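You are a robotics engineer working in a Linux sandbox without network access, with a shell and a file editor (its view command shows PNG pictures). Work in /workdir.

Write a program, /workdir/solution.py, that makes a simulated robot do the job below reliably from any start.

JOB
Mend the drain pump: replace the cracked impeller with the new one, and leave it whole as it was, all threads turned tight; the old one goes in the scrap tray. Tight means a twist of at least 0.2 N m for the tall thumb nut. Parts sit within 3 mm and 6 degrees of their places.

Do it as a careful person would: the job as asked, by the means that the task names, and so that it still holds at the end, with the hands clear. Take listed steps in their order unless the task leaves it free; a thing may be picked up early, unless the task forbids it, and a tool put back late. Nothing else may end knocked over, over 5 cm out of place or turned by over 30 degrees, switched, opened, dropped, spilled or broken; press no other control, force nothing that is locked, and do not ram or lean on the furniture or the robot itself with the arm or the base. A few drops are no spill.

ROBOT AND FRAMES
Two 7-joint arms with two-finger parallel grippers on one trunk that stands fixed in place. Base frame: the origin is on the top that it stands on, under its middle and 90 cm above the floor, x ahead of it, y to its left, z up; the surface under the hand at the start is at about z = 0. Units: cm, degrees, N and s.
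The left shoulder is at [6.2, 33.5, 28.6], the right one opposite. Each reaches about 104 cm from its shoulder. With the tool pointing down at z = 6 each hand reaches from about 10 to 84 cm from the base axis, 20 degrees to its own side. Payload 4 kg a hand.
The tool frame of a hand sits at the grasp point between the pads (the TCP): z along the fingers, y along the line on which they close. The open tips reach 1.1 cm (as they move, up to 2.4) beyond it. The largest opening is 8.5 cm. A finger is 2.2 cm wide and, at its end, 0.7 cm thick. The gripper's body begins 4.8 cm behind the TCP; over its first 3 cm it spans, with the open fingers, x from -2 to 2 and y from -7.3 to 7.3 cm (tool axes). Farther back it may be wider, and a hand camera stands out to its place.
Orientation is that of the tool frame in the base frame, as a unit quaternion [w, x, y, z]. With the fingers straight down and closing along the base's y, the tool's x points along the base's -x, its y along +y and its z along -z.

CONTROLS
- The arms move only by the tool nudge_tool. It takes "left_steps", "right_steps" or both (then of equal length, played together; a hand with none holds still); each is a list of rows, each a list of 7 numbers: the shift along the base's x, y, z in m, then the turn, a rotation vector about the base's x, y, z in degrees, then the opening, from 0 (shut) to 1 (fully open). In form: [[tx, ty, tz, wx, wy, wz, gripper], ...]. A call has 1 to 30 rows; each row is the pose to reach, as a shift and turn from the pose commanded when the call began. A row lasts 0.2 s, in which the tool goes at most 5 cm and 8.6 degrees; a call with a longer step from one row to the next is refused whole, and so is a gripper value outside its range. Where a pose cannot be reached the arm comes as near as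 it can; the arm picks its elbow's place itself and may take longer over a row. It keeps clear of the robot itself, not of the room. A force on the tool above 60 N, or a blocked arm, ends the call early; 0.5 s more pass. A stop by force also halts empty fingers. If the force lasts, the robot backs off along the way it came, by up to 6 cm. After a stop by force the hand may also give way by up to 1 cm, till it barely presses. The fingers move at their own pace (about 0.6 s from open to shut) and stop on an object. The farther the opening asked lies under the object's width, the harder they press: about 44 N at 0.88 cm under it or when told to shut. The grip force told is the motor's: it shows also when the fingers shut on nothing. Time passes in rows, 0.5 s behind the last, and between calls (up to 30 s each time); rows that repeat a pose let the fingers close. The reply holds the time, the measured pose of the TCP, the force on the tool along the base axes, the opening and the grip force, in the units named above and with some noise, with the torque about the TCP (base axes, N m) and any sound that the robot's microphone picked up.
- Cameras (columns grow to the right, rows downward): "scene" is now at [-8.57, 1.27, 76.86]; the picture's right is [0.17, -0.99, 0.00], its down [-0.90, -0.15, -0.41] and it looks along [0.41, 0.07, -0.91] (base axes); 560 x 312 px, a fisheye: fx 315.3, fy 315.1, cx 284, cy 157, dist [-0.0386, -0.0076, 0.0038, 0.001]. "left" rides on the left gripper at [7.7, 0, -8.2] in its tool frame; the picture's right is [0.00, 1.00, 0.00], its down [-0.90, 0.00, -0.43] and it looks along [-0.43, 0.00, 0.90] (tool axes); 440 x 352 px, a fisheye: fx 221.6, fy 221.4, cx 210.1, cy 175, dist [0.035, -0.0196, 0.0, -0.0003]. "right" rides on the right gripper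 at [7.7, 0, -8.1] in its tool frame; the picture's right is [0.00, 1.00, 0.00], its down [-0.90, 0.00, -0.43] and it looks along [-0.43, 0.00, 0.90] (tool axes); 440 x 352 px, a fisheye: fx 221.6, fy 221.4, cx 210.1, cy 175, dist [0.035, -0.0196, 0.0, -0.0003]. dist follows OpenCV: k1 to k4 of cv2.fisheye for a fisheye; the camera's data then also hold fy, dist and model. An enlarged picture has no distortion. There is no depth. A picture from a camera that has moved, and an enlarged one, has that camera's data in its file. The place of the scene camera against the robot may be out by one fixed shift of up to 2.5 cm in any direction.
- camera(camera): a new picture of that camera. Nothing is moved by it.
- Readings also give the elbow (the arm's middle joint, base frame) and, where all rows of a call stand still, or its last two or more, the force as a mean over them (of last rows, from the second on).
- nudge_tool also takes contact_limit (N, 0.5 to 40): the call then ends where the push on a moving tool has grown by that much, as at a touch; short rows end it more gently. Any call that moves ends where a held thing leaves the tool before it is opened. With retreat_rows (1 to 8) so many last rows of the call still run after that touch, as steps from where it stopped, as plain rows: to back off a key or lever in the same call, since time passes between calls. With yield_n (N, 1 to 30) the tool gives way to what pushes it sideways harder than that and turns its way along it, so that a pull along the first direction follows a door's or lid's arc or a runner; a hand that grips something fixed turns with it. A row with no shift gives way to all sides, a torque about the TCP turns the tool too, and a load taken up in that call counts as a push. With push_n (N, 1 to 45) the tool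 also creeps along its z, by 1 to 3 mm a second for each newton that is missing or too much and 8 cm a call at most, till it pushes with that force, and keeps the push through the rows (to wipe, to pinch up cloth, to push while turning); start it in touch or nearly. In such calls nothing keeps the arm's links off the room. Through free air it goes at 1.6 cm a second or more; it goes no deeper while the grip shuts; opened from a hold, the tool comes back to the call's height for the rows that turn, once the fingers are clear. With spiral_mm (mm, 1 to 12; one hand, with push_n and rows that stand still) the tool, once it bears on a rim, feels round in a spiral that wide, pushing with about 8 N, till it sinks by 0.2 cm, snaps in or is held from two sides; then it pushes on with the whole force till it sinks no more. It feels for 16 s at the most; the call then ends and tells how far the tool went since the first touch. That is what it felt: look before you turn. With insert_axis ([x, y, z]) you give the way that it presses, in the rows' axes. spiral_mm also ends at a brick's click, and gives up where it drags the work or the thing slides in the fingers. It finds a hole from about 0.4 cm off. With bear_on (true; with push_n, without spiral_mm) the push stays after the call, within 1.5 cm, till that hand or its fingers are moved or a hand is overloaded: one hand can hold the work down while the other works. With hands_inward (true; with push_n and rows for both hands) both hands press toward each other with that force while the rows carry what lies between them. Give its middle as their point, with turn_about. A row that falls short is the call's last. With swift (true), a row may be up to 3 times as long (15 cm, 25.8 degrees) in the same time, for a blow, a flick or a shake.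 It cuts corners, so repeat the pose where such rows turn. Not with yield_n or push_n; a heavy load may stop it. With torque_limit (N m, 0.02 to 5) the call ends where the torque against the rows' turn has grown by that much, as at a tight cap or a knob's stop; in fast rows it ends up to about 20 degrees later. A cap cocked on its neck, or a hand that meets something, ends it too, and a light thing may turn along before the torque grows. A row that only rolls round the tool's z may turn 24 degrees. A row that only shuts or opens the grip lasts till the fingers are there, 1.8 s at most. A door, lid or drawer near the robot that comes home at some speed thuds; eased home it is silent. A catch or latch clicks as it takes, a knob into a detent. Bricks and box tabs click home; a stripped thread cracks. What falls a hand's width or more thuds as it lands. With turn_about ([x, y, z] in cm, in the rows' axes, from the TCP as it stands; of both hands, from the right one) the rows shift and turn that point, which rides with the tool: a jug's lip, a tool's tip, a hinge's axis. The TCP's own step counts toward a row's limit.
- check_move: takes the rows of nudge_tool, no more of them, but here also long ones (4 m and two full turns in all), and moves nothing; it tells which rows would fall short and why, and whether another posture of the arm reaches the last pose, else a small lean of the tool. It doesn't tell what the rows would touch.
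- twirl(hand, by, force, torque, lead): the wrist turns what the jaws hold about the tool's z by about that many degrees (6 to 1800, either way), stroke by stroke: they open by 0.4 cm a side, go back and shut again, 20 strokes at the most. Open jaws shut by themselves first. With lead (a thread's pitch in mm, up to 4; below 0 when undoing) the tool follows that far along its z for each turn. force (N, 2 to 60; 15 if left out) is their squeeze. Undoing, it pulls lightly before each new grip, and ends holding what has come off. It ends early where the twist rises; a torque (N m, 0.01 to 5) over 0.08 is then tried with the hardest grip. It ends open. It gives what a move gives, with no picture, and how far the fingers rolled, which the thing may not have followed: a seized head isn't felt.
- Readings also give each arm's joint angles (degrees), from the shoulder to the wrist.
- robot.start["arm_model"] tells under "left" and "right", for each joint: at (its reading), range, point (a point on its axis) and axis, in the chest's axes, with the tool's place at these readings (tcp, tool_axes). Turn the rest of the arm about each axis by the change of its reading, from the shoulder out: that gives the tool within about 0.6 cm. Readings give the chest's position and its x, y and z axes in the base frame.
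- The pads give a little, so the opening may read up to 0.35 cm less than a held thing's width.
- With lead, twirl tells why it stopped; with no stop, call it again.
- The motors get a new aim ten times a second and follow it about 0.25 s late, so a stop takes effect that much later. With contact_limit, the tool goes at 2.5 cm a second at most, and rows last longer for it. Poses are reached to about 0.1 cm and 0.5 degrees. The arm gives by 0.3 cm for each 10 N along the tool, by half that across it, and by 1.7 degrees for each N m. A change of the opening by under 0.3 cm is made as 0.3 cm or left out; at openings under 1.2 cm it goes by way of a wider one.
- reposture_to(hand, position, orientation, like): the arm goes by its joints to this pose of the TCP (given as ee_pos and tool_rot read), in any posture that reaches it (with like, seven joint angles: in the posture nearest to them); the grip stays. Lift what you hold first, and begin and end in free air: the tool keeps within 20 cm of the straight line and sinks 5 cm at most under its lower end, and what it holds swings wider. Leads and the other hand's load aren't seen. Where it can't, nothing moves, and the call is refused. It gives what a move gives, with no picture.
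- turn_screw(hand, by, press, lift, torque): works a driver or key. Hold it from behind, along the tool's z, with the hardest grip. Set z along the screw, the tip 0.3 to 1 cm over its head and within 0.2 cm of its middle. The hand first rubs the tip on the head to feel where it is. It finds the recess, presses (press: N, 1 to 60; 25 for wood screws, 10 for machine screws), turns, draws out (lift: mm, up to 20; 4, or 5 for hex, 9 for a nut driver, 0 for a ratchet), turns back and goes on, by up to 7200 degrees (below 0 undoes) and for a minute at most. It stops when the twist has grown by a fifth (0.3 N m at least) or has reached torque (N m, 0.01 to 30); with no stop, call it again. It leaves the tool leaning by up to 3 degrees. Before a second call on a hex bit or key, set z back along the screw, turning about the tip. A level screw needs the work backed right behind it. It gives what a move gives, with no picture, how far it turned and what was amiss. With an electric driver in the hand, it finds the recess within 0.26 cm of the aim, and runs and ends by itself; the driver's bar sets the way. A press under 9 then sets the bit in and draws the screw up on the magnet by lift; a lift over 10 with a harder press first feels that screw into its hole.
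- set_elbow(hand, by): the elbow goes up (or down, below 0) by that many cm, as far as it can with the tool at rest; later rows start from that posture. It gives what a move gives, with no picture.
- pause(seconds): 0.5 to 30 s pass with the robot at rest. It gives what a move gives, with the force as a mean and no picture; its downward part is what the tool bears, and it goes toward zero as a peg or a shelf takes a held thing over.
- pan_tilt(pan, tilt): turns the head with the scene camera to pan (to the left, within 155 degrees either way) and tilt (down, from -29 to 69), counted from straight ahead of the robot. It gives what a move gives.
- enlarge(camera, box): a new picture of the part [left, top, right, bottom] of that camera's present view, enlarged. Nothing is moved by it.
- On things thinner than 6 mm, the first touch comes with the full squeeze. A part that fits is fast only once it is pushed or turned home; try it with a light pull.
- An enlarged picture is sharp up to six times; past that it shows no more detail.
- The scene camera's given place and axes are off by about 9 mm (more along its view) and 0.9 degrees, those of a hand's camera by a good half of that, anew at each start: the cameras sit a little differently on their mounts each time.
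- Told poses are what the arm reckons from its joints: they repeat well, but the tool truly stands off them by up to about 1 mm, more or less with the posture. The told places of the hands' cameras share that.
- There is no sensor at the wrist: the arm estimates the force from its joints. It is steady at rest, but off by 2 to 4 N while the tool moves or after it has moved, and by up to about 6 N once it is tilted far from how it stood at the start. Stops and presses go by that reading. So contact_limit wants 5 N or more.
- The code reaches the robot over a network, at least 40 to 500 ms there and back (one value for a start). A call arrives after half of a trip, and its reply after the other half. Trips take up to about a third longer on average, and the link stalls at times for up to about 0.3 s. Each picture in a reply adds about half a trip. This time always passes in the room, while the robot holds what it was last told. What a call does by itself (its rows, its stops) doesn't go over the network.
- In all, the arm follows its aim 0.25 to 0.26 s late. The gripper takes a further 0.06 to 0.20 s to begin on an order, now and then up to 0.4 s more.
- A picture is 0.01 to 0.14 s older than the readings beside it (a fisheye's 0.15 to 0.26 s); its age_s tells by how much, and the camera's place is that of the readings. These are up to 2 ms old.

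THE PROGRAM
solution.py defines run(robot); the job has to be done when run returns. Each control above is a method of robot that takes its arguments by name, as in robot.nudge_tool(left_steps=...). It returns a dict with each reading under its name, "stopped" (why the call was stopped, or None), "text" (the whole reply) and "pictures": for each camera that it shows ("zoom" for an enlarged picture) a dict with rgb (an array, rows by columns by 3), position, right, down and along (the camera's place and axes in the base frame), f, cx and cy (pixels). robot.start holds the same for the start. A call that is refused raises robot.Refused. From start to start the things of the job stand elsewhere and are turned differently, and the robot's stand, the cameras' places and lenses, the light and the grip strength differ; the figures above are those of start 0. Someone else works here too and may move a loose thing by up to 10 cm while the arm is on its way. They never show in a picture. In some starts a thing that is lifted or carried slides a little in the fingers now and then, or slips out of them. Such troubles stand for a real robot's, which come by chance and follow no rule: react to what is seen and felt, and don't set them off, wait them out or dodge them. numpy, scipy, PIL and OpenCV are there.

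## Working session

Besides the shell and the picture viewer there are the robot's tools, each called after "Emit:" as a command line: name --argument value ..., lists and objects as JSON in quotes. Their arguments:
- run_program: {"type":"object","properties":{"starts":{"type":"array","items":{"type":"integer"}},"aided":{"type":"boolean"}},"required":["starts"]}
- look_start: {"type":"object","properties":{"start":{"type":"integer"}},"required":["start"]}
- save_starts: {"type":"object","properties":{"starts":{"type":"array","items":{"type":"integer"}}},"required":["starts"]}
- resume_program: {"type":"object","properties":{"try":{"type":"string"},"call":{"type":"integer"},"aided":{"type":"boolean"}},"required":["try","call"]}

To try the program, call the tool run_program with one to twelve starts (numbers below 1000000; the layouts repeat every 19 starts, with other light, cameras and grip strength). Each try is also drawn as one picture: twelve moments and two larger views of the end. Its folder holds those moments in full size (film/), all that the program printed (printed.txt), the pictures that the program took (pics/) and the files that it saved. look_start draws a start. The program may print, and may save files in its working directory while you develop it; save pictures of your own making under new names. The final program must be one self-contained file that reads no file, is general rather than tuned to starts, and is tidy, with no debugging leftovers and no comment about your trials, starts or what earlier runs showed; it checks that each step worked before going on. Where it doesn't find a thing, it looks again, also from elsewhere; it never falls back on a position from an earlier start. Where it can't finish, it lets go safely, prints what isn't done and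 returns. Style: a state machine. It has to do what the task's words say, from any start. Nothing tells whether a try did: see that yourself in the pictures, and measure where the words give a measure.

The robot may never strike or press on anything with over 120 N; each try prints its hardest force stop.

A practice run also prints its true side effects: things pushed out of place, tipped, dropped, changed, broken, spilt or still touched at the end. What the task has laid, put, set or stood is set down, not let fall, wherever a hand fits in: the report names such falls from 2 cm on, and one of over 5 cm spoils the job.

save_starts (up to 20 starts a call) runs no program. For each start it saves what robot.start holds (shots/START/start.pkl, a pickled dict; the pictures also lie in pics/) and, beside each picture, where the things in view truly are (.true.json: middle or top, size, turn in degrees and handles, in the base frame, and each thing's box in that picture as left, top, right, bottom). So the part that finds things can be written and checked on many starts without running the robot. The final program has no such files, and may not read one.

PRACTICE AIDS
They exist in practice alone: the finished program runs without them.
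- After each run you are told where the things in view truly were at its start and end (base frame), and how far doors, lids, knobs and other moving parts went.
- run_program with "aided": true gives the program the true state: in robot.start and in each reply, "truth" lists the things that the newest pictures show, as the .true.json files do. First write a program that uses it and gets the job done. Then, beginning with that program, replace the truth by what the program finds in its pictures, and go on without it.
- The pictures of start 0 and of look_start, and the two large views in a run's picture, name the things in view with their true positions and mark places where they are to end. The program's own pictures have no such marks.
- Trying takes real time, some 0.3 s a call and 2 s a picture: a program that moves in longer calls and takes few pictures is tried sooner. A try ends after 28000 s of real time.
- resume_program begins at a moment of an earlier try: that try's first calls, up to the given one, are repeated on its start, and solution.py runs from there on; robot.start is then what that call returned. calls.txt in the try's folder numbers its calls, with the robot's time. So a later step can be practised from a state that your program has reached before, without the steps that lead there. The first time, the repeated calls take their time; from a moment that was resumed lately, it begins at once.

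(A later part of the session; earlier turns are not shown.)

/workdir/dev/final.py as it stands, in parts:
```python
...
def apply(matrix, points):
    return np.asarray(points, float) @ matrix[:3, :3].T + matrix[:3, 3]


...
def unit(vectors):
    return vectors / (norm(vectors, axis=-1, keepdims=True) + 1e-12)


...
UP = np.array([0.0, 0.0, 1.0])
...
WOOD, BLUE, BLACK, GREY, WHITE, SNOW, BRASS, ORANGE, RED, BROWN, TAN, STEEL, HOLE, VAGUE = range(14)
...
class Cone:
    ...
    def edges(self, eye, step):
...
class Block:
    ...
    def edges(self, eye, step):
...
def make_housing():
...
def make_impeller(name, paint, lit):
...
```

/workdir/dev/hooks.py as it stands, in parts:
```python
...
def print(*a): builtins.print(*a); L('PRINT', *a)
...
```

```bash
cd /workdir; cat src/3_arm.py src/4_bench.py; cat dev/drop.py dev/x3.py dev/hooks.py dev/off.py
```

```text
# --------------------------------------------------------------------------------------------- arm

SHOULDER = np.array([6.2, -33.5, 28.6])
IDLE_SHOULDER = SHOULDER * [1, -1, 1]
WRIST = np.array([0.0, 0.0, -31.0])     # in the tool's frame
REACH = (26.0, 71.5)                    # from the shoulder to the wrist
ROLL, LEAN = 165.0, 68.0                # how far the wrist may roll, and the tool may lean
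TURN_STEP = 8.0                         # the most that a row turns
FULL_OPENING = 8.5
SQUEEZE = 1.2                           # how far under a part's width the jaws are told to go


class Slipped(Exception):
    """The part in the hand is gone."""


class Stuck(Exception):
    """The job can't go on."""


def tip(opening):
    """How far the finger tips reach beyond the TCP."""
    return np.sqrt(32.66 - (opening / 2 - 0.6) ** 2) - 3.3


def hand_blocks(opening):
    """The hand as blocks in the tool's frame, from the fingers back to the wrist."""
    end, pad = tip(opening), opening / 2
    blocks = [((-2, -7.3, -7.8), (2, 7.3, -4.8))]
    for side in (1, -1):
        blocks += [((-1.1, side * pad, end - 4), (1.1, side * (pad + 0.7), end)),
                   ((-1.3, side * (pad + 0.6), end - 4), (1.3, side * (pad + 1.5), end - 0.6)),
                   ((-2, side * pad, -4.8), (2, side * (pad + 3.5), end - 3.7))]
    return blocks


def hull(opening):
    """Points all over the hand, the wrist, the camera and its line of sight, in the tool's frame."""
    blocks = hand_blocks(opening) + [((2, -2.5, -11), (9.7, 2.5, -6.3)), ((-4.7, -5, -35), (4.7, 5, -10))]
    points = [np.linspace((7.7, 0, -8.1), (2.0, 0, 0), 12)]
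    for corners in np.sort(blocks, axis=1):
        step = 0.6 if corners[1, 2] > -1 else 2.5
        axes = [np.linspace(low, high, int(np.ceil((high - low) / step)) + 1) for low, high in corners.T]
        points.append(lattice(*axes).reshape(-1, 3))
    return np.vstack(points)


def reachable(tool):
    wrist = apply(tool, WRIST)
    return REACH[0] <= norm(wrist - SHOULDER) <= REACH[1] and norm((wrist - IDLE_SHOULDER)[:2]) > 15


def tool_pose(place, yaw, lean=(0, 0, 0)):
    return pose(place, lean) @ spin(yaw) @ DOWN


def attitude(tool):
    """The wrist's roll, the yaw that it leads to (not wrapped), and the lean from straight down."""
    lean = unit(np.cross(-UP, tool[:3, 2])) * angle_between(-UP, tool[:3, 2])
    ahead, arm = -(pose(turn=-lean) @ tool)[:2, 0], apply(tool, WRIST) - SHOULDER
    yaw, bearing = np.degrees(np.arctan2([ahead[1], arm[1]], [ahead[0], arm[0]]))
    roll = (yaw - bearing) % 360 - 180
    return roll, roll + bearing - 180, lean


def rolled(tool, roll):
    """The same pose of an upright tool, with the wrist at another roll."""
    return tool @ spin(attitude(tool)[0] - roll)


class Arm(Thing):
    """One arm. As a thing, it is the hand that hides part of each picture and carries a part."""

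    def __init__(self, robot, side):
        super().__init__("hand", [], 13, 0)
        self.robot, self.side, self.load = robot, side, None
        self.read(robot.start)
        self.opening = self.width

    def read(self, reply):
        w, x, y, z = self.reading("tool_rot", reply)
        self.reply = reply
        self.pose = pose(self.reading("ee_pos"), Rotation.from_quat([x, y, z, w]).as_rotvec(degrees=True))
        self.width = float(self.reading("gripper_width"))
        self.solids = [Block(VAGUE, *(np.sort(block, axis=0) + [[-0.1], [0.1]]))
                       for block in hand_blocks(self.width)]
        if self.load and self.width < self.load.grip.width - 0.6:
            raise Slipped

    def reading(self, name, reply=None):
        return np.array((reply or self.reply)[f"{self.side}_{name}"], float)

    @property
    def level(self):
        return self.pose[2, 3]

    def nudge(self, rows, opening=None, **stops):
        """Play rows of (shift, turn) from the commanded pose. Returns why it stopped early, if it did."""
        self.opening = self.opening if opening is None else opening
        jaws = float(np.clip(self.opening / FULL_OPENING, 0, 1))
        steps = [[*map(float, np.divide(shift, 100)), *map(float, turn), jaws] for shift, turn in rows]
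        self.read(self.robot.nudge_tool(**{f"{self.side}_steps": steps}, **stops))
        return self.reply["stopped"]

    def jaws(self, opening):
        self.nudge([(0 * UP, 0 * UP)], opening)

    def shift(self, way, rows=3):
        """Go by so much from the commanded pose, also under load."""
        self.nudge([(share * way, 0 * UP) for share in np.linspace(0, 1, rows + 1)[1:]] + [(way, 0 * UP)])

    def twirl(self, angle, **limits):
        """Turn the nut between the jaws, clockwise if the angle is above 0. Returns why it stopped early."""
        self.read(self.robot.twirl(hand=self.side, by=angle, lead=float(np.sign(angle)) * THREAD_PITCH, **limits))
        self.opening = self.width - SQUEEZE * (self.reading("finger_force") > 5)
        return self.reply["stopped"] or ""

    def unwind(self):
        """Roll the wrist back to about the middle of its range."""
        turn = self.reading("joint angles")[6] * self.pose[:3, 2]
        self.nudge([(0 * UP, share * turn) for share in np.linspace(0, 1, 13)[1:]])

    def move(self, *goals, opening=None, pace=4.0, **stops):
        """Go through the goals in straight lines, by at most pace a row. True if it got there."""
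        path = [self.pose]
        for goal in goals:
            start, (_, yaw0, lean0), (_, yaw1, lean1) = path[-1][:3, 3], attitude(path[-1]), attitude(goal)
            rows = max(norm(goal[:3, 3] - start) / pace, (abs(yaw1 - yaw0) + norm(lean1 - lean0)) / TURN_STEP)
            for share in np.linspace(0, 1, int(rows) + 2)[1:]:
                path.append(tool_pose(start + share * (goal[:3, 3] - start), yaw0 + share * (yaw1 - yaw0),
                                      lean0 + share * (lean1 - lean0)))
            path.append(goal)
        for first in range(0, len(path) - 1, 21):
            origin = path[first]
            rows = [(tool[:3, 3] - origin[:3, 3], turn_of(tool @ inv(origin))) for tool in path[first + 1:first + 22]]
            if self.nudge(rows, opening, **stops):
                self.jaws(self.opening)
                return False
            if norm(self.pose[:3, 3] - origin[:3, 3] - rows[-1][0]) > 0.6:
                return False
        return True

    def feel(self, goal, pace=0.5, force=6):
        """Go to the goal until something is in the way, and make sure that a touch is a real one."""
        for attempt in range(4):
            before = self.pose[:3, 3]
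            if self.move(goal, pace=pace, contact_limit=force):
                return True
            if attempt and norm(self.pose[:3, 3] - before) < 0.15:
                break
            pace = min(pace, 0.2)
        return False


# ------------------------------------------------------------------------------------------- bench

CELL = 0.3
GRID = lattice(np.arange(-6, 66, CELL), np.arange(-60, 66, CELL), 0)[:, :, 0]


def grasp(part, turn=0, tilt=0, depth=1.0):
    """A tool pose in the part's frame, with the finger tips clear of what the part stands on."""
    grip, angle = part.grip, np.radians(tilt)
    past = depth * grip.past
    level = max(grip.level, 0.25 + past * np.cos(angle) + 1.1 * abs(np.sin(angle)))
    return pose(level * UP) @ spin(turn) @ DOWN @ pitch(tilt) @ pose((past - tip(grip.width)) * UP)


def tilt_of(matrix):
    return angle_between(UP, matrix[:3, 2])


class Terrain:
    """Height maps of what the hand has to keep clear of."""

    def __init__(self, bench, without):
        eye = np.array([30.0, 0.0, 5000.0])
        scene = [thing for thing in bench.scene() if thing not in (without, bench.arm)]
        depth = cast(scene, eye, GRID.reshape(-1, 3) - eye)[0].reshape(GRID.shape[:2])
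        self.heights = np.maximum(eye[2] * (1 - depth), 0)
        self.inset = (bench.board.solids[0].corners[1] - abs(apply(inv(bench.board.pose), GRID)))[..., :2].min(-1)
        self.tight = ndimage.maximum_filter(self.heights, 3)
        self.roomy = ndimage.maximum_filter(self.heights, 9)
        self.snags = bench.snags
        self.unknown = np.clip(-1.3 * (self.inset + 1.5), 0, 28)    # whatever stands round the board

    def strain(self, tool, points):
        """How awkward a tool pose is, for a hand made of these points; infinite where it won't do."""
        roll, _, lean = attitude(tool)
        if abs(roll) > ROLL or norm(lean) > LEAN or not (reachable(tool) and reachable(raised(tool, 10))):
            return np.inf
        points = apply(tool, points)
        cells = np.round((points[:, :2] - GRID[0, 0, :2]) / CELL).astype(int)
        cells = tuple(np.clip(cells, 0, np.subtract(self.heights.shape, 1)).T)
        if (points[:, 2] < self.tight[cells] + 0.05).any():
            return np.inf
        risk = (points[:, 2] < self.roomy[cells]).any() + 4 * (points[:, 2] < self.unknown[cells]).any()
        for snag in self.snags:
            if norm((tool - snag)[:2, 3]) < 2:
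                risk += 1.5 * (norm(turn_of(tool @ inv(snag))) < 25) + 1.5 * (norm((tool - snag)[:3, 2]) < 0.15)
        return risk + norm(lean) / 10 + (roll / 150) ** 6 + abs(roll - 100) / 200

    def easiest(self, tools, points):
        """The least strain among tool poses, and the pose that has it."""
        return min(((self.strain(tool, points), tool) for tool in tools),
                   key=lambda option: option[0], default=(np.inf, None))


class Bench:
    """What is known of the things in front of the robot."""

    def __init__(self, arm):
        self.arm = arm
        self.board = Thing("board", [], 60, 0)
        self.motor, self.tray = make_motor(), make_tray()
        self.nuts = [make_nut(number) for number in range(len(STUDS))]
        self.housing, self.cap = make_housing(), make_cap()
        self.old, self.new = make_impeller("cracked impeller", BROWN, TAN), make_impeller("new impeller", WHITE, SNOW)
        self.things = [self.board, self.motor, self.tray, *self.nuts, self.housing, self.cap, self.old, self.new]
        for part in (*self.nuts, self.housing, self.cap, self.old):
            part.mount(self.motor)
        self.snags = []                 # tool poses that the hand didn't get to

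    def scene(self):
        return [self.arm] + [thing for thing in self.things
                             if thing.offset is not None and (thing.carrier or thing).offset is not None]

    def loose(self):
        """The things that stand on the board by themselves."""
        return [thing for thing in self.things if thing.carrier is None and thing is not self.board]

    def top(self):
        """The height that everything on the board stays under."""
        return max([thing.pose[2, 3] + thing.height for thing in self.scene()
                    if self.arm not in (thing, thing.carrier)] + [BOARD_TOP + self.motor.height])

    def find_board(self, view):
        points = GRID + BOARD_TOP * UP
        red, green, blue = np.moveaxis(ndimage.gaussian_filter(view.colours(points), (2, 2, 0)), -1, 0)
        bluish = view.shows(points) & (green > 1.01 * red) & (blue > green) & (blue > 6)
        patches, count = ndimage.label(ndimage.binary_opening(bluish, iterations=5))
        areas = np.bincount(patches.ravel())[1:]
        if not count or areas.max() * CELL ** 2 < 400:
            return False
        corners = points[np.isin(patches, 1 + np.flatnonzero(areas > 0.2 * areas.max()))]
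        (x, y), (width, length), angle = cv2.minAreaRect(corners[:, :2].astype(np.float32))
        self.board.solids = [Block(BLUE, (-width / 2, -length / 2, 0), (width / 2, length / 2, BOARD_TOP))]
        self.board.pose = pose((x, y, 0), angle * UP)
        return min(width, length) < 36

    def likely_spots(self, view, thing, near):
        """Points where the picture shows the thing's colours and nothing known explains them."""
        points = GRID + (BOARD_TOP + thing.height / 2) * UP
        colours = view.colours(points)
        paint = cast(self.scene(), view.eye, points.reshape(-1, 3) - view.eye)[1].reshape(GRID.shape[:2])
        told = view.shows(points) & (ndimage.maximum_filter(paint, 5) == ndimage.minimum_filter(paint, 5))
        told &= (paint != VAGUE) & (norm(points - view.eye, axis=-1) < 2.2 * view.eye[2])
        if (told & (paint == BLUE)).any():
            colours = colours * PALETTE[BLUE] / np.median(colours[told & (paint == BLUE)], axis=0)
        oddness = np.zeros(paint.shape)
        for kind in np.unique(paint[told]):
            here = told & (paint == kind)
            oddness[here] = unlike(colours[here], np.median(colours[here], axis=0))
        likeness = np.clip(oddness - np.min([unlike(colours, PALETTE[paint]) for paint in thing.paints], 0), 0, 2.5)
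        likeness = ndimage.gaussian_filter(likeness, 0.5 * thing.radius / CELL)
        peaks = (likeness == ndimage.maximum_filter(likeness, int(2 * (thing.radius + 1) / CELL))) & (likeness > 0.2)
        spots = points[peaks]
        beside = np.maximum(abs(apply(inv(self.board.pose), spots)) - self.board.solids[0].corners[1], 0)
        worth = likeness[peaks] / (1 + (norm(beside[:, :2], axis=1) / 2.5) ** 2)
        if near is not None:
            worth /= 1 + (norm((spots - near)[:, :2], axis=1) / 25) ** 2
        return [spots[index] for index in np.argsort(-worth) if worth[index] > 0.03]

    def free_spots(self, part, terrain):
        """A few places on the board to park a part: roomy, within easy reach and near the pump."""
        taken = terrain.heights > BOARD_TOP + 0.2
        for snag in self.snags:
            taken |= norm((GRID - snag[:3, 3])[..., :2], axis=-1) < 1
        room = np.minimum(ndimage.distance_transform_edt(~taken) * CELL, terrain.inset + 1.5) - part.radius
        wrist = GRID + (BOARD_TOP + grasp(part)[2, 3]) * UP - WRIST - SHOULDER
        within = (norm(wrist, axis=-1) > REACH[0] + 2) & (norm(wrist + 10 * UP, axis=-1) < REACH[1] - 2)
        worth = np.minimum(room, 4.5) - 0.04 * norm(GRID - self.motor.pose[:3, 3], axis=-1)
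        worth[~within | (room < 0.5) | (terrain.inset < part.radius + 0.5)] = -np.inf
        spots = []
        while len(spots) < 6 and worth.max() > -np.inf:
            spots.append(GRID.reshape(-1, 3)[worth.argmax()] + BOARD_TOP * UP)
            worth[norm((GRID - spots[-1])[..., :2], axis=-1) < 5] = -np.inf
        return spots

    def in_tray(self, part):
        x, y, z = apply(inv(self.tray.pose), part.middle)
        return abs(x) < 4.6 and abs(y) < 5.6 and z < 3.2



def drop_test(rep, part, at, lean, height, yaw=None):
    """pick the part up, let it fall at a place, and have the program stand it upright on the board"""
    arm, bench = rep.arm, rep.bench
    L(f'######## DROP {part.name} at {at} lean {lean} height {height}')
    rep.tasks = [(part, PARK)]; rep.tries.clear(); bench.snags.clear(); armed = [True]
    carry = rep.carry
    def rigged():
        if not armed: return carry()
        armed.clear()
        tool = pose(np.r_[at, 0], lean) @ pose(turn=turn_of(arm.pose))
        if yaw is not None: tool = pose(np.r_[at, 0], lean) @ spin(yaw) @ DOWN
        tool = raised(tool, height - (tool @ part.offset)[2, 3]); tool[:2, 3] += np.array(at) - (tool @ part.offset)[:2, 3]
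        rep.travel(tool); arm.move(tool)
        part.ride(None); arm.load = None
        arm.nudge([(k * np.array([0, 0.4, 0.1]), 0 * UP) for k in range(1, 6)], part.grip.width + 0.7)
        arm.read(rep.robot.pause(seconds=1.5)); rep.robot.camera(camera='right')
        L('   TRUTH after drop', [(x['centre'], x['yaw'], x['tilt']) for x in DEV['truth'] if x['name'] == _tname(part)])
        raise Slipped
    def choose():
        if armed or tilt_of(part.pose) > 5 or part.pose[2, 3] > 1.1: return rep.approach
        return None
    rep.carry, rep.choose = rigged, choose
    t0 = arm.reply['clock']; state = rep.approach; ok = True
    while state:
        try: state = state()
        except Slipped: state = rep.recover
        except (Stuck, rep.robot.Refused) as e:
            L('######## FAILED', repr(e)); ok = False
            try: rep.give_up()
            except Exception as e: L('  give_up', repr(e))
            break
    del rep.carry, rep.choose
    if part.offset is None: bench.things.remove(part)
    L('######## RESULT', part.name, ok, 'took', round(arm.reply['clock'] - t0), 'tries', sum(rep.tries.values()))

def run(robot):
    rep, N = resume(robot); b = rep.bench; px, py = b.motor.pose[:2, 3]
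    for name, at, lean, h in [('thumb nut 1', (30, -10), (0, 0, 0), 11), ('shaft cap', (22, -12), (0, 0, 0), 11), ('housing', (30, -22), (0, 0, 0), 11), ('new impeller', (34, 27), (0, 0, 0), 11),
                              ('thumb nut 2', (30, 40), (35, 0, 0), 6), ('shaft cap', (28, -12), (0, -45, 0), 5), ('housing', (28, -20), (-50, 0, 0), 8), ('new impeller', (33, -10), (0, -55, 0), 8)]:
        if N[name] in b.things: drop_test(rep, N[name], at, lean, h)


# ======================================================================= development hooks
import builtins, pickle, time, os, traceback
np.set_printoptions(precision=2, suppress=True, linewidth=200)
_log = open('log.txt', 'a')
def L(*a): builtins.print(*a, file=_log, flush=True)
DEV = dict(n=0, truth=[], rep=None, calls=0, depth=0)
def _tname(t):
    n = t.name
    return {'pump': 'pump motor', 'housing': 'pump housing'}.get(n, 'tall thumb nut' if 'nut' in n else n)
def _cmp(t):
    if t.offset is None: return 'none'
    c = t.middle; s = f'at {c}'
    tilt = angle_between(UP, t.pose[:3, 2])
    s += ' yaw %.1f tilt %.1f' % (np.degrees(np.arctan2(t.pose[1, 0], t.pose[0, 0])), tilt)
    ts = [x for x in DEV['truth'] if x['name'] == _tname(t) and 'centre' in x]
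    if ts:
        x = min(ts, key=lambda x: norm(np.array(x['centre']) - c))
        s += f" | err {c - np.array(x['centre'])} true yaw {x['yaw'] + 90:.0f} tilt {x['tilt']}"
    return s
class Spy:
    def __init__(s, robot): s._r = robot; s.start = robot.start; s.Refused = robot.Refused
    def __getattr__(s, name):
        f = getattr(s._r, name)
        def call(**kw):
            DEV['calls'] += 1
            try: r = f(**kw)
            except s.Refused as e:
                L('   REFUSED', name, e, kw); raise
            if r.get('pictures') and 'truth' in r: DEV['truth'] = r['truth']
            r.pop('truth', None)
            if 'right_ee_pos' in r:
                side = 'left' if 'left_steps' in kw or kw.get('hand') == 'left' else 'right'; k = side + '_'
                rows = kw.get(k + 'steps'); ex = {a: b for a, b in kw.items() if 'steps' not in a}
                what = f"{len(rows)}r {np.array(rows[-1][:3]) * 100} {np.array(rows[-1][3:6]).round(1)} g{rows[-1][6] * 8.5:.1f}" if rows else name
                known = ('clock', 'left_', 'right_', 'chest', 'head ', 'right joints', 'left joints', 'stops so far')
                extra = [l[:260] for l in r['text'].split('\n') if l.strip() and not l.startswith(known)]
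                L(f"   .{DEV['calls']} t{r['clock']:.0f} {what} {ex or ''} -> p{r[k + 'ee_pos']} F{r[k + 'wrist_force']} Tz{r[k + 'ft_torque'][2]} w{r[k + 'gripper_width']} J7 {r[k + 'joint angles'][6]:.0f} J3 {r[k + 'joint angles'][2]:.0f}", *extra)
            return r
        return call
def _overlay(view, thing, scene, tag):
    im = view.picture['rgb'][:, :, ::-1].copy()
    if thing is not None and thing.offset is not None:
        for u, v in view.project(outline(view, thing, scene).points): cv2.circle(im, (int(u * 16), int(v * 16)), 10, (0, 255, 0), -1, cv2.LINE_AA, 4)
    cv2.imwrite(f"o{DEV['n']:03d}_{tag}.jpg", im, [cv2.IMWRITE_JPEG_QUALITY, 90])
_view = Eye.view
def _view2(self, reply):
    v = _view(self, reply); DEV['n'] += 1; DEV['view'] = v; b = DEV['rep'].bench
    st = {t.name: (None if t.carrier is None else t.carrier.name, t.offset) for t in b.things}
    pickle.dump(dict(picture=v.picture, camera=v.camera, tool=self.arm.pose, width=self.arm.width, truth=DEV['truth'], state=st,
                     board=b.board.solids[0].corners if b.board.solids else None), open(f"p{DEV['n']:03d}.pkl", 'wb'))
    if v.picture.get('model') == 'fisheye': _overlay(v, None, None, 'whole')
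    return v
Eye.view = _view2
_fit = fit
def fit(view, thing, scene, slack, frame, reach):
    r = _fit(view, thing, scene, slack, frame, reach); DEV['fits'] = DEV.get('fits', []) + [f'{r[0]:.2f}/{r[1]}']; DEV['last'] = thing
    return r
def _wrap_look(name):
    f = getattr(Repair, name)
    def g(self, *a, **k):
        DEV['fits'] = []; t0 = time.process_time()
        r = f(self, *a, **k); thing = a[0] if a else self.arm.load
        extra = ''
        if name == 'see_load':
            H = thing.offset; extra = f' inhand {H[:3, 3]} turn {turn_of(H @ self.hold)} planned {inv(self.hold)[:3, 3]}'
        L(f"  #{DEV['n']} {name} {thing.name} {r} {' '.join(DEV['fits'])} {_cmp(thing)}{extra} cpu {time.process_time() - t0:.1f}")
        _overlay(DEV['view'], thing, self.bench.scene(), name + '_' + thing.name.replace(' ', ''))
        return r
    setattr(Repair, name, g)
for _n in ('see', 'see_load', 'see_seated', 'recognise'): _wrap_look(_n)
_und = Repair.undisturbed
def _und2(self):
    DEV['fits'] = []; r = _und(self); L(f"  #{DEV['n']} undisturbed {r} {' '.join(DEV['fits'])}"); return r
Repair.undisturbed = _und2
def _wrap_state(name):
    f = getattr(Repair, name)
    def g(self):
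        DEV['fits'] = []
        L(f"== {name} [{self.tasks[0][0].name + ' ' + self.tasks[0][1] if self.tasks else ''}] goal {self.goal} tries {self.tries[self.tasks[0]] if self.tasks else 0} t {self.arm.reply['clock']:.0f} call {DEV['calls']}")
        for pre in PRE.get(name, ()): pre(self)
        try: r = f(self)
        except Exception as e:
            L('  !!', repr(e))
            if not isinstance(e, (Slipped, Stuck)): L(traceback.format_exc())
            raise
        if name == 'calibrate': L('  error', self.eye.error[:3, 3], turn_of(self.eye.error), DEV['fits'], _cmp(self.bench.motor))
        if name == 'confirm': L('  confirm', DEV['fits'], _cmp(self.part))
        for post in POST.get(name, ()): post(self)
        return r
    g.__name__ = name
    setattr(Repair, name, g)
PRE, POST = {}, {}
for _n in 'survey calibrate review approach grip unscrew lift carry set_down insert press screw confirm recover inspect give_up'.split():
    if hasattr(Repair, _n): _wrap_state(_n)
def print(*a): builtins.print(*a); L('PRINT', *a)
def run(robot):
    DEV['rep'] = rep = Repair(Spy(robot))
    rep.run(); L('END', rep.arm.reply['clock'], 'cpu', time.process_time())
# offline helpers: rebuild a Repair from a stored picture
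from final import *
import final, pickle,time,sys,glob,re
np.set_printoptions(precision=2,suppress=True,linewidth=170)
class R: pass
_st=pickle.load(open('/workdir/shots/0/start.pkl','rb'))
def load(f):
    p=pickle.load(open(f,'rb')); rob=R(); rob.start=_st
    rep=Repair(rob); b=rep.bench; arm=rep.arm
    arm.pose=p['tool']; arm.width=p['width']
    arm.solids=[Block(VAGUE,*(np.sort(bl,axis=0)+[[-0.1],[0.1]])) for bl in hand_blocks(arm.width)]
    names={t.name:t for t in b.things}; names['hand']=arm
    for n,(c,o) in p['state'].items():
        names[n].carrier=None if c is None else names[c]; names[n].offset=o
        if c=='hand': arm.load=names[n]
    if p['board'] is not None: b.board.solids=[Block(BLUE,*p['board'])]
    v=View(p['picture'],p['camera']); rep.eye.zoom=lambda *a: v; rep.eye.whole=lambda: v
    return rep,v,p,names
def overlay(view,things,scene,out):
    im=view.picture['rgb'][:,:,::-1].copy()
    for th in things:
        for u,v in view.project(outline(view,th,scene).points): cv2.circle(im,(int(u*16),int(v*16)),10,(0,255,0),-1,cv2.LINE_AA,4)
    cv2.imwrite(out,im)
FITS=[]
_fit=final.fit
def _f2(*a):
    r=_fit(*a); FITS.append('%.2f/%d'%r); return r
final.fit=_f2
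def yaw(t): return round(np.degrees(np.arctan2(t.pose[1,0],t.pose[0,0])),1)
```

```bash
cd /workdir; awk '/DROP thumb nut 1/,/DROP housing at \(30/' runs/012_start17/log.txt | grep -v "^   \." | cut -c1-230 | head -70
```

```text
######## DROP thumb nut 1 at (30, -10) lean (0, 0, 0) height 11
== approach [thumb nut 1 set aside] goal None tries 0 t 863 call 0
  #1 see thumb nut 1 True 0.99/266 at [27.16 -2.16  3.2 ] yaw -40.0 tilt 0.0 | err [-0.04 -0.06  0.  ] true yaw 15 tilt 0 cpu 0.1
  #2 undisturbed True 0.94/431 0.00/0 0.97/265 0.97/43 0.99/227 0.90/176 1.00/141 0.00/0 0.91/211
== grip [thumb nut 1 set aside] goal set aside tries 1 t 867 call 3
  #3 see thumb nut 1 True 0.82/264 at [27.13 -2.18  3.2 ] yaw -40.0 tilt 0.0 | err [-0.07 -0.08  0.  ] true yaw 15 tilt 0 cpu 0.1
== lift [thumb nut 1 set aside] goal set aside tries 1 t 874 call 7
   TRUTH after drop [([29.5, 2.1, 2.1], -102.0, 90), ([33.5, 24.9, 3.2], -65.0, 0), ([20.0, -1.9, 3.2], -89.0, 0)]
== recover [thumb nut 1 set aside] goal set aside tries 1 t 883 call 14
  #5 recognise thumb nut 1 False 0.28/334 0.38/326 0.44/246 0.43/250 0.34/315 0.35/269 0.29/294 none cpu 2.1
  #6 recognise thumb nut 1 True 0.81/231 0.53/135 0.44/269 0.39/229 0.59/170 0.50/149 0.33/202 at [29.67  2.09  2.05] yaw 171.7 tilt 83.0 | err [ 0.17 -0.01 -0.05] true yaw -12 tilt 90 cpu 2.1
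== review [thumb nut 1 set aside] goal set aside tries 1 t 888 call 20
  #7 see scrap tray True 0.85/146 at [22.51 30.63  2.3 ] yaw -1.5 tilt 0.0 | err [ 0.21  0.03 -0.  ] true yaw -1 tilt 0 cpu 0.1
  #8 see cracked impeller True 0.95/802 at [22.53 30.53  2.2 ] yaw 39.3 tilt 0.0 | err [ 0.03 -0.07 -0.  ] true yaw 39 tilt 0 cpu 0.2
  #9 see thumb nut 2 True 1.00/242 at [33.52 24.85  3.2 ] yaw -20.0 tilt 0.0 | err [ 0.02 -0.05  0.  ] true yaw 25 tilt 0 cpu 0.1
  #10 see pump True 0.97/481 at [27.   11.43  5.4 ] yaw -0.9 tilt 0.0 | err [-0.   -0.07  0.  ] true yaw -1 tilt 0 cpu 0.1
  #11 see thumb nut 1 True 0.81/289 at [29.69  2.01  2.05] yaw 168.3 tilt 83.0 | err [ 0.19 -0.09 -0.05] true yaw -12 tilt 90 cpu 0.1
  #12 see shaft cap True 1.00/140 at [37.65  1.53  1.65] yaw -20.0 tilt 0.0 | err [ 0.15  0.03 -0.05] true yaw -20 tilt 0 cpu 0.1
  #13 see thumb nut 3 True 0.98/220 at [20.07 -1.94  3.2 ] yaw -20.0 tilt 0.0 | err [ 0.07 -0.04  0.  ] true yaw 1 tilt 0 cpu 0.1
  #14 see housing True 1.00/379 at [ 33.16 -11.41   4.2 ] yaw -20.3 tilt 0.0 | err [-0.04 -0.01  0.  ] true yaw -20 tilt 0 cpu 0.1
  #15 see new impeller True 0.98/877 at [ 24.53 -19.59   1.8 ] yaw -0.9 tilt 0.0 | err [ 0.13 -0.09 -0.  ] true yaw -1 tilt 0 cpu 0.2
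== approach [thumb nut 1 set aside] goal set aside tries 1 t 900 call 32
  !! Stuck('no way to get at the thumb nut 1')
######## FAILED Stuck('no way to get at the thumb nut 1')
== give_up [thumb nut 1 set aside] goal set aside tries 2 t 900 call 32
######## RESULT thumb nut 1 False took 40 tries 2
######## DROP shaft cap at (22, -12) lean (0, 0, 0) height 11
== approach [shaft cap set aside] goal set aside tries 0 t 904 call 34
  #16 see shaft cap True 0.99/142 at [37.57  1.48  1.65] yaw -20.0 tilt 0.0 | err [ 0.07 -0.02 -0.05] true yaw -20 tilt 0 cpu 0.1
  #16 undisturbed True 
== grip [shaft cap set aside] goal set aside tries 1 t 906 call 36
  #17 see shaft cap True 0.87/141 at [37.48  1.5   1.65] yaw -20.0 tilt 0.0 | err [-0.02  0.   -0.05] true yaw -20 tilt 0 cpu 0.1
== lift [shaft cap set aside] goal set aside tries 1 t 915 call 41
   TRUTH after drop [([22.1, -11.6, 1.7], -134.0, 0)]
== recover [shaft cap set aside] goal set aside tries 1 t 925 call 48
  #19 recognise shaft cap True 1.00/140 0.55/139 0.61/142 0.69/202 0.57/129 0.55/127 0.53/130 at [ 22.26 -11.7    1.65] yaw -20.0 tilt 0.0 | err [ 0.16 -0.1  -0.05] true yaw -44 tilt 0 cpu 0.7
== review [shaft cap set aside] goal set aside tries 1 t 929 call 53
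  #20 see scrap tray True 0.86/146 at [22.53 30.6   2.3 ] yaw -1.6 tilt 0.0 | err [ 0.23  0.   -0.  ] true yaw -1 tilt 0 cpu 0.1
  #21 see cracked impeller True 0.95/801 at [22.55 30.52  2.2 ] yaw 39.3 tilt 0.0 | err [ 0.05 -0.08 -0.  ] true yaw 39 tilt 0 cpu 0.2
  #22 see thumb nut 2 True 1.00/242 at [33.52 24.83  3.2 ] yaw -20.0 tilt 0.0 | err [ 0.02 -0.07  0.  ] true yaw 25 tilt 0 cpu 0.1
  #23 see pump True 0.97/479 at [27.02 11.4   5.4 ] yaw -0.9 tilt 0.0 | err [ 0.02 -0.1   0.  ] true yaw -1 tilt 0 cpu 0.1
  #24 see thumb nut 1 True 0.78/282 at [29.67  2.    2.05] yaw 168.1 tilt 83.0 | err [ 0.17 -0.1  -0.05] true yaw -12 tilt 90 cpu 0.1
  #25 see thumb nut 3 True 0.97/218 at [20.06 -1.92  3.2 ] yaw -20.0 tilt 0.0 | err [ 0.06 -0.02  0.  ] true yaw 1 tilt 0 cpu 0.1
  #26 see housing True 1.00/380 at [ 33.2  -11.43   4.2 ] yaw -20.3 tilt 0.0 | err [-0.   -0.03  0.  ] true yaw -20 tilt 0 cpu 0.1
  #27 see shaft cap True 1.00/144 at [ 22.24 -11.7    1.65] yaw -20.0 tilt 0.0 | err [ 0.14 -0.1  -0.05] true yaw -44 tilt 0 cpu 0.1
  #28 see new impeller True 0.99/878 at [ 24.56 -19.58   1.8 ] yaw -0.9 tilt 0.0 | err [ 0.16 -0.08 -0.  ] true yaw -1 tilt 0 cpu 0.2
######## RESULT shaft cap True took 34 tries 1
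######## DROP housing at (30, -22) lean (0, 0, 0) height 11
```

```bash
cd /workdir; awk '/DROP new impeller at \(34/,/DROP thumb nut 2/' runs/012_start17/log.txt | grep -v "^   \." | cut -c1-230 | head -130
```

```text
######## DROP new impeller at (34, 27) lean (0, 0, 0) height 11
== approach [new impeller set aside] goal set aside tries 0 t 974 call 96
  #42 see new impeller True 0.91/646 at [ 24.48 -19.56   1.8 ] yaw -0.9 tilt 0.0 | err [ 0.08 -0.06 -0.  ] true yaw -1 tilt 0 cpu 0.2
  #42 undisturbed True 
== grip [new impeller set aside] goal set aside tries 1 t 976 call 98
  #43 see new impeller True 0.92/529 at [ 24.4  -19.57   1.8 ] yaw -1.0 tilt 0.0 | err [ 0.   -0.07 -0.  ] true yaw -1 tilt 0 cpu 0.1
== lift [new impeller set aside] goal set aside tries 1 t 985 call 103
   TRUTH after drop [([39.9, 27.4, 3.1], -28.0, 102)]
== recover [new impeller set aside] goal set aside tries 1 t 999 call 111
  #45 recognise new impeller False 0.53/495 0.30/510 0.23/533 0.53/487 0.30/642 0.35/337 0.29/684 none cpu 3.0
  #46 recognise new impeller True 0.38/520 0.42/294 0.57/311 0.42/520 0.43/294 0.38/433 0.56/313 at [ 33.45 -19.27   3.32] yaw -141.0 tilt 55.0 | err [ -6.45 -46.67   0.22] true yaw 62 tilt 102 cpu 3.6
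== review [new impeller set aside] goal set aside tries 1 t 1003 call 117
  #47 see scrap tray True 0.84/146 at [22.52 30.63  2.3 ] yaw -1.6 tilt 0.0 | err [ 0.22  0.03 -0.  ] true yaw -1 tilt 0 cpu 0.1
  #48 see cracked impeller True 0.95/802 at [22.55 30.54  2.2 ] yaw 39.3 tilt 0.0 | err [ 0.05 -0.06 -0.  ] true yaw 39 tilt 0 cpu 0.2
  #49 see thumb nut 2 True 0.99/240 at [33.54 24.85  3.2 ] yaw -20.0 tilt 0.0 | err [ 0.04 -0.05  0.  ] true yaw 25 tilt 0 cpu 0.1
  #50 see pump True 0.97/482 at [27.02 11.42  5.4 ] yaw -0.9 tilt 0.0 | err [ 0.02 -0.08  0.  ] true yaw -1 tilt 0 cpu 0.1
  #51 see thumb nut 1 True 0.81/297 at [29.64  1.96  2.05] yaw 168.2 tilt 83.0 | err [ 0.14 -0.14 -0.05] true yaw -12 tilt 90 cpu 0.1
  #52 see thumb nut 3 True 0.97/216 at [20.04 -1.95  3.2 ] yaw -20.0 tilt 0.0 | err [ 0.04 -0.05  0.  ] true yaw 1 tilt 0 cpu 0.1
  #53 see shaft cap True 1.00/146 at [ 22.21 -11.76   1.65] yaw -20.0 tilt 0.0 | err [ 0.11 -0.16 -0.05] true yaw -44 tilt 0 cpu 0.1
  #54 see new impeller False 0.24/391 at [ 33.45 -19.27   3.32] yaw -141.0 tilt 55.0 | err [ -6.45 -46.67   0.22] true yaw 62 tilt 102 cpu 0.2
  #55 see housing False 0.09/380 at [ 30.44 -21.68   4.2 ] yaw -24.9 tilt 0.0 | err [-4.66 -5.28  0.4 ] true yaw 98 tilt 119 cpu 0.1
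  #57 recognise housing False 0.33/258 0.29/263 0.23/395 0.18/400 0.28/394 0.25/400 0.23/268 none cpu 7.8
  #58 recognise housing False 0.21/344 0.25/328 0.28/328 0.21/256 0.17/258 0.16/261 0.24/265 none cpu 6.3
  #60 recognise housing False 0.32/373 0.41/240 0.27/242 0.30/378 0.20/376 0.21/372 0.23/376 none cpu 4.9
  #62 recognise housing False 0.36/278 0.35/282 0.19/256 0.16/380 0.18/260 0.23/255 0.21/383 none cpu 5.5
  #63 recognise housing False 0.45/223 0.41/246 0.37/216 0.38/186 0.31/187 0.44/225 0.42/241 none cpu 5.4
  #65 recognise housing False 0.35/251 0.34/267 0.28/366 0.25/370 0.30/212 0.31/256 0.28/265 none cpu 7.2
  #66 recognise housing False 0.22/240 0.18/232 0.17/255 0.21/222 0.14/212 0.19/235 0.28/326 none cpu 5.4
  #68 recognise housing False 0.47/290 0.50/256 0.34/304 0.38/290 0.27/355 0.22/226 0.18/256 none cpu 8.0
  #69 recognise housing False 0.11/226 0.22/269 0.17/256 0.16/212 0.17/236 0.18/223 0.16/223 none cpu 8.1
  #71 recognise housing False 0.26/315 0.25/364 0.20/254 0.24/266 0.17/366 0.25/355 0.23/356 none cpu 8.2
  #72 recognise housing False 0.34/266 0.29/280 0.18/238 0.22/242 0.21/209 0.15/228 0.14/245 none cpu 8.1
  #73 recognise housing False 0.33/248 0.22/344 0.27/271 0.30/271 0.21/232 0.27/302 0.29/335 none cpu 8.2
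  #75 recognise housing True 0.55/272 0.55/254 0.32/248 0.38/257 0.34/237 0.33/246 0.26/291 at [ 35.07 -16.25   4.16] yaw 154.5 tilt 101.0 | err [-0.03  0.15  0.36] true yaw 98 tilt 119 cpu 7.9
  #77 recognise new impeller False 0.23/254 0.37/346 0.21/248 0.25/422 0.31/235 0.15/364 0.32/340 none cpu 2.5
  #78 recognise new impeller False 0.35/319 0.23/323 0.26/315 0.20/677 0.19/686 0.19/700 0.25/490 none cpu 2.8
  #79 recognise new impeller False 0.19/265 0.17/326 0.28/297 0.35/196 0.29/207 0.24/522 0.27/300 none cpu 2.6
  #81 recognise new impeller False 0.27/447 0.31/458 0.23/283 0.24/286 0.23/286 0.22/465 0.20/397 none cpu 4.0
  #82 recognise new impeller False 0.22/543 0.17/225 0.21/554 0.24/326 0.17/374 0.17/228 0.10/253 none cpu 3.9
  #83 recognise new impeller True 0.55/889 0.57/374 0.58/383 0.51/382 0.52/372 0.52/381 0.54/890 at [39.71 26.68  3.32] yaw -104.7 tilt 55.0 | err [-0.19 -0.72  0.22] true yaw 62 tilt 102 cpu 2.8
== approach [new impeller set aside] goal set aside tries 1 t 1133 call 164
  #84 see new impeller False 0.25/643 at [39.71 26.68  3.32] yaw -104.7 tilt 55.0 | err [-0.19 -0.72  0.22] true yaw 62 tilt 102 cpu 0.2
== review [new impeller set aside] goal set aside tries 2 t 1153 call 167
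  #85 see scrap tray True 0.86/146 at [22.5  30.61  2.3 ] yaw -1.7 tilt 0.0 | err [ 0.2   0.01 -0.  ] true yaw -1 tilt 0 cpu 0.1
  #86 see cracked impeller True 0.95/803 at [22.53 30.51  2.2 ] yaw 39.3 tilt 0.0 | err [ 0.03 -0.09 -0.  ] true yaw 39 tilt 0 cpu 0.2
  #87 see new impeller False 0.22/531 at [39.71 26.68  3.32] yaw -104.7 tilt 55.0 | err [-0.19 -0.72  0.22] true yaw 62 tilt 102 cpu 0.2
  #88 see thumb nut 2 True 1.00/240 at [33.52 24.83  3.2 ] yaw -20.0 tilt 0.0 | err [ 0.02 -0.07  0.  ] true yaw 25 tilt 0 cpu 0.1
  #89 see pump True 0.97/482 at [27.   11.39  5.4 ] yaw -0.9 tilt 0.0 | err [ 0.   -0.11 -0.  ] true yaw -1 tilt 0 cpu 0.1
  #90 see thumb nut 1 True 0.82/295 at [29.64  1.89  2.05] yaw 168.3 tilt 83.0 | err [ 0.14 -0.21 -0.05] true yaw -12 tilt 90 cpu 0.1
  #91 see thumb nut 3 True 0.97/219 at [20.07 -1.96  3.2 ] yaw -20.0 tilt 0.0 | err [ 0.07 -0.06  0.  ] true yaw 1 tilt 0 cpu 0.1
  #92 see shaft cap True 1.00/146 at [ 22.19 -11.72   1.65] yaw -20.0 tilt 0.0 | err [ 0.09 -0.12 -0.05] true yaw -44 tilt 0 cpu 0.1
  #93 see housing False 0.31/263 at [ 35.07 -16.25   4.16] yaw 154.5 tilt 101.0 | err [-0.03  0.15  0.36] true yaw 98 tilt 119 cpu 0.1
  #95 recognise housing False 0.33/259 0.30/263 0.25/401 0.28/393 0.22/400 0.21/265 0.22/257 none cpu 5.4
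  #96 recognise housing False 0.25/327 0.16/323 0.23/221 0.16/254 0.26/262 0.22/251 0.25/343 none cpu 8.6
  #97 recognise housing False 0.31/307 0.36/264 0.38/286 0.32/332 0.26/336 0.20/237 0.28/188 none cpu 7.8
  #99 recognise housing False 0.32/268 0.36/279 0.14/379 0.16/256 0.37/276 0.18/260 0.18/261 none cpu 8.5
  #100 recognise housing False 0.44/235 0.42/239 0.33/241 0.32/227 0.39/239 0.33/187 0.33/188 none cpu 8.2
  #102 recognise housing False 0.39/240 0.32/373 0.31/379 0.35/242 0.23/376 0.19/372 0.33/245 none cpu 7.8
  #104 recognise housing False 0.38/252 0.33/267 0.27/366 0.28/370 0.29/213 0.30/257 0.23/347 none cpu 6.7
  #105 recognise housing False 0.21/243 0.20/232 0.25/338 0.16/252 0.11/216 0.23/222 0.27/294 none cpu 8.5
  #106 recognise housing False 0.34/301 0.27/170 0.33/275 0.27/259 0.31/209 0.37/279 0.22/284 none cpu 7.3
  #108 recognise housing False 0.47/292 0.50/256 0.29/355 0.33/307 0.36/285 0.24/322 0.23/226 none cpu 7.2
  #109 recognise housing False 0.18/222 0.24/271 0.19/224 0.21/202 0.22/200 0.20/216 0.11/199 none cpu 5.2
  #111 recognise housing False 0.30/316 0.23/364 0.24/264 0.20/254 0.22/272 0.21/288 0.26/358 none cpu 7.2
  #112 recognise housing False 0.19/131 0.16/150 0.14/150 0.17/167 0.12/221 0.12/157 0.11/165 none cpu 7.0
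  #113 recognise housing False 0.34/264 0.29/280 0.17/208 0.20/255 0.23/248 0.20/210 0.16/225 none cpu 5.5
  #115 recognise housing False 0.53/277 0.55/255 0.39/245 0.32/244 0.34/259 0.34/252 0.30/292 none cpu 8.2
  #116 recognise housing False 0.23/254 0.20/196 0.16/205 0.11/219 0.15/189 0.23/240 0.19/142 none cpu 7.7
  #117 recognise housing False 0.31/269 0.40/264 0.26/388 0.37/278 0.28/271 0.22/350 0.23/384 none cpu 7.9
  #119 recognise housing False 0.30/393 0.26/353 0.45/326 0.32/236 0.32/355 0.28/368 0.24/396 none cpu 4.8
  #120 recognise housing False 0.26/151 0.34/179 0.30/147 0.35/106 0.35/274 0.35/153 0.31/193 none cpu 6.8
  #121 recognise housing False 0.16/227 0.18/199 0.15/236 0.11/231 0.12/177 0.12/251 0.14/204 none cpu 8.1
  #123 recognise housing False 0.30/376 0.32/367 0.39/343 0.37/368 0.36/352 0.32/395 0.28/230 none cpu 7.9
  #124 recognise housing False 0.16/233 0.17/245 0.13/252 0.20/246 0.14/225 0.15/244 0.15/250 none cpu 8.0
  #125 recognise housing False 0.33/160 0.31/149 0.38/165 0.25/206 0.41/172 0.34/140 0.32/217 none cpu 5.2
  !! Stuck("can't find the housing")
######## FAILED Stuck("can't find the housing")
== give_up [new impeller set aside] goal set aside tries 2 t 1329 call 220
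######## RESULT new impeller False took 379 tries 2
######## DROP thumb nut 2 at (30, 40) lean (35, 0, 0) height 6
```

```bash
cd /workdir; cp -r src src_v3; grep -h "recognise" runs/011_start*/log.txt | cut -c1-150 | head -30; cd dev; cat > rests.py <<'E'
from off import *
from scipy.spatial import ConvexHull
for part,com in ((make_housing(),(-0.2,0,2.6)),(make_impeller('a',WHITE,SNOW),(0,0,0.7))):
    P=np.vstack([apply(s.at,e) for s in part.solids for e,_ in s.edges(UP,0.1)])
    H=ConvexHull(P); com=np.array(com); out=[]
    # roll downhill from many directions
    rng=np.random.default_rng(0); V=P[H.vertices]-com
    from collections import Counter
    C=Counter()
    for k in range(400):
        d=unit(rng.normal(size=3)); step=0.05
        for it in range(300):
            c=unit(d+step*rng.normal(size=(24,3))); h=(c@V.T).max(1)
            if h.min()<(V@d).max(): d=c[h.argmin()]
            else: step*=0.9
        tilt=np.degrees(np.arccos(-d[2])); az=np.degrees(np.arctan2(d[1],d[0])) if 3<tilt<177 else 0
        C[(round(tilt/2)*2,round(az/4)*4,round((V@d).max(),1))]+=1
    print(part.name,C.most_common(14))
E
python3 rests.py
```

```text
  #3 recognise pump True 0.83/458 0.70/455 0.63/451 0.48/412 0.48/420 0.58/450 0.43/438 at [32.68 16.32  4.38] yaw -0.5 tilt 0.0 | err [ 0.48 -0.18 -1
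  #10 recognise scrap tray True 0.72/140 0.60/140 0.60/140 0.71/140 0.72/140 0.19/141 0.20/146 at [27.87 35.6   2.3 ] yaw -0.6 tilt 0.0 | err [ 0.57  
  #12 recognise new impeller True 0.89/551 0.36/315 0.37/481 0.88/551 0.88/551 0.43/354 0.38/356 at [ 29.96 -14.64   1.8 ] yaw -1.1 tilt 0.0 | err [ 0
  #3 recognise pump True 0.83/452 0.78/435 0.51/431 0.65/432 0.52/427 0.70/432 0.47/443 at [33.66 11.32  4.38] yaw 0.1 tilt 0.0 | err [ 0.16  0.32 -1.
  #10 recognise scrap tray True 0.85/142 0.63/142 0.63/142 0.63/142 0.68/105 0.22/142 0.16/145 at [28.58 30.21  2.3 ] yaw 0.8 tilt 0.0 | err [0.08 0.2
  #12 recognise new impeller True 0.91/523 0.92/523 0.91/523 0.57/367 0.41/807 0.37/475 0.40/368 at [ 31.69 -19.99   1.8 ] yaw 0.2 tilt 0.0 | err [ 0.
  #3 recognise pump True 0.95/343 0.80/368 0.67/343 0.67/326 0.47/348 0.52/333 0.95/343 at [26.55 11.31  5.49] yaw -0.9 tilt 0.0 | err [-0.45 -0.19  0
  #10 recognise scrap tray True 0.84/146 0.57/146 0.56/146 0.55/146 0.84/146 0.19/146 0.24/143 at [22.51 30.6   2.3 ] yaw -1.0 tilt 0.0 | err [ 0.21  
  #12 recognise new impeller True 0.93/530 0.45/500 0.93/530 0.45/375 0.42/490 0.45/363 0.53/569 at [ 24.51 -19.59   1.8 ] yaw -1.2 tilt 0.0 | err [ 0
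  #3 recognise pump True 0.91/384 0.73/390 0.66/348 0.48/374 0.43/378 0.58/343 0.39/354 at [33.28 11.42  5.56] yaw -0.0 tilt 0.0 | err [-0.22  0.42  0
  #10 recognise scrap tray True 0.75/142 0.53/141 0.53/141 0.69/104 0.22/142 0.17/145 0.19/142 at [28.68 30.13  2.3 ] yaw 1.9 tilt 0.0 | err [ 0.18  0
  #12 recognise new impeller True 0.91/522 0.91/522 0.38/719 0.91/522 0.35/476 0.39/531 0.52/370 at [ 32.07 -20.     1.8 ] yaw 0.5 tilt 0.0 | err [ 0.
housing [((0, 0, np.float64(2.6)), 105), ((118, -72, np.float64(3.3)), 88), ((118, 72, np.float64(3.3)), 84), ((128, -132, np.float64(3.5)), 62), ((128, 132, np.float64(3.5)), 44), ((180, 0, np.float64(4.0)), 17)]
a [((0, 0, np.float64(0.6)), 143), ((180, 0, np.float64(1.1)), 127), ((104, -120, np.float64(2.3)), 24), ((104, 120, np.float64(2.3)), 22), ((104, 0, np.float64(2.3)), 21), ((104, 60, np.float64(2.3)), 17), ((104, -60, np.float64(2.3)), 17), ((104, -180, np.float64(2.3)), 16), ((104, 180, np.float64(2.3)), 11), ((92, -28, np.float64(2.4)), 1), ((92, 92, np.float64(2.4)), 1)]
```

```bash
cd /workdir; cat tools/mont.py; ls runs/012_start17/o07[5-9]* runs/012_start17/o08[0-4]*; python3 tools/mont.py v/m1.png 3 420 runs/012_start17/o075_rec* runs/012_start17/o083_rec* runs/012_start17/o084_see* runs/012_start17/o011_see* runs/012_start17/o074_whole* runs/012_start17/o080_whole*
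```

```text
import sys
from PIL import Image, ImageDraw
out=sys.argv[1]; cols=int(sys.argv[2]); sz=int(sys.argv[3]); fs=sys.argv[4:]
rows=(len(fs)+cols-1)//cols
M=Image.new('RGB',(cols*sz,rows*sz))
for i,f in enumerate(fs):
    im=Image.open(f).convert('RGB'); s=sz/max(im.size); im=im.resize((int(im.width*s),int(im.height*s)),Image.LANCZOS)
    ImageDraw.Draw(im).text((3,3),f.split('/')[-1] if len(set(x.split('/')[1] for x in fs if '/' in x))<2 else f[5:],fill=(255,255,0))
    M.paste(im,((i%cols)*sz,(i//cols)*sz))
M.save(out)
runs/012_start17/o075_recognise_housing.jpg
runs/012_start17/o076_whole.jpg
runs/012_start17/o077_recognise_newimpeller.jpg
runs/012_start17/o078_recognise_newimpeller.jpg
runs/012_start17/o079_recognise_newimpeller.jpg
runs/012_start17/o080_whole.jpg
runs/012_start17/o081_recognise_newimpeller.jpg
runs/012_start17/o082_recognise_newimpeller.jpg
runs/012_start17/o083_recognise_newimpeller.jpg
runs/012_start17/o084_see_newimpeller.jpg
```

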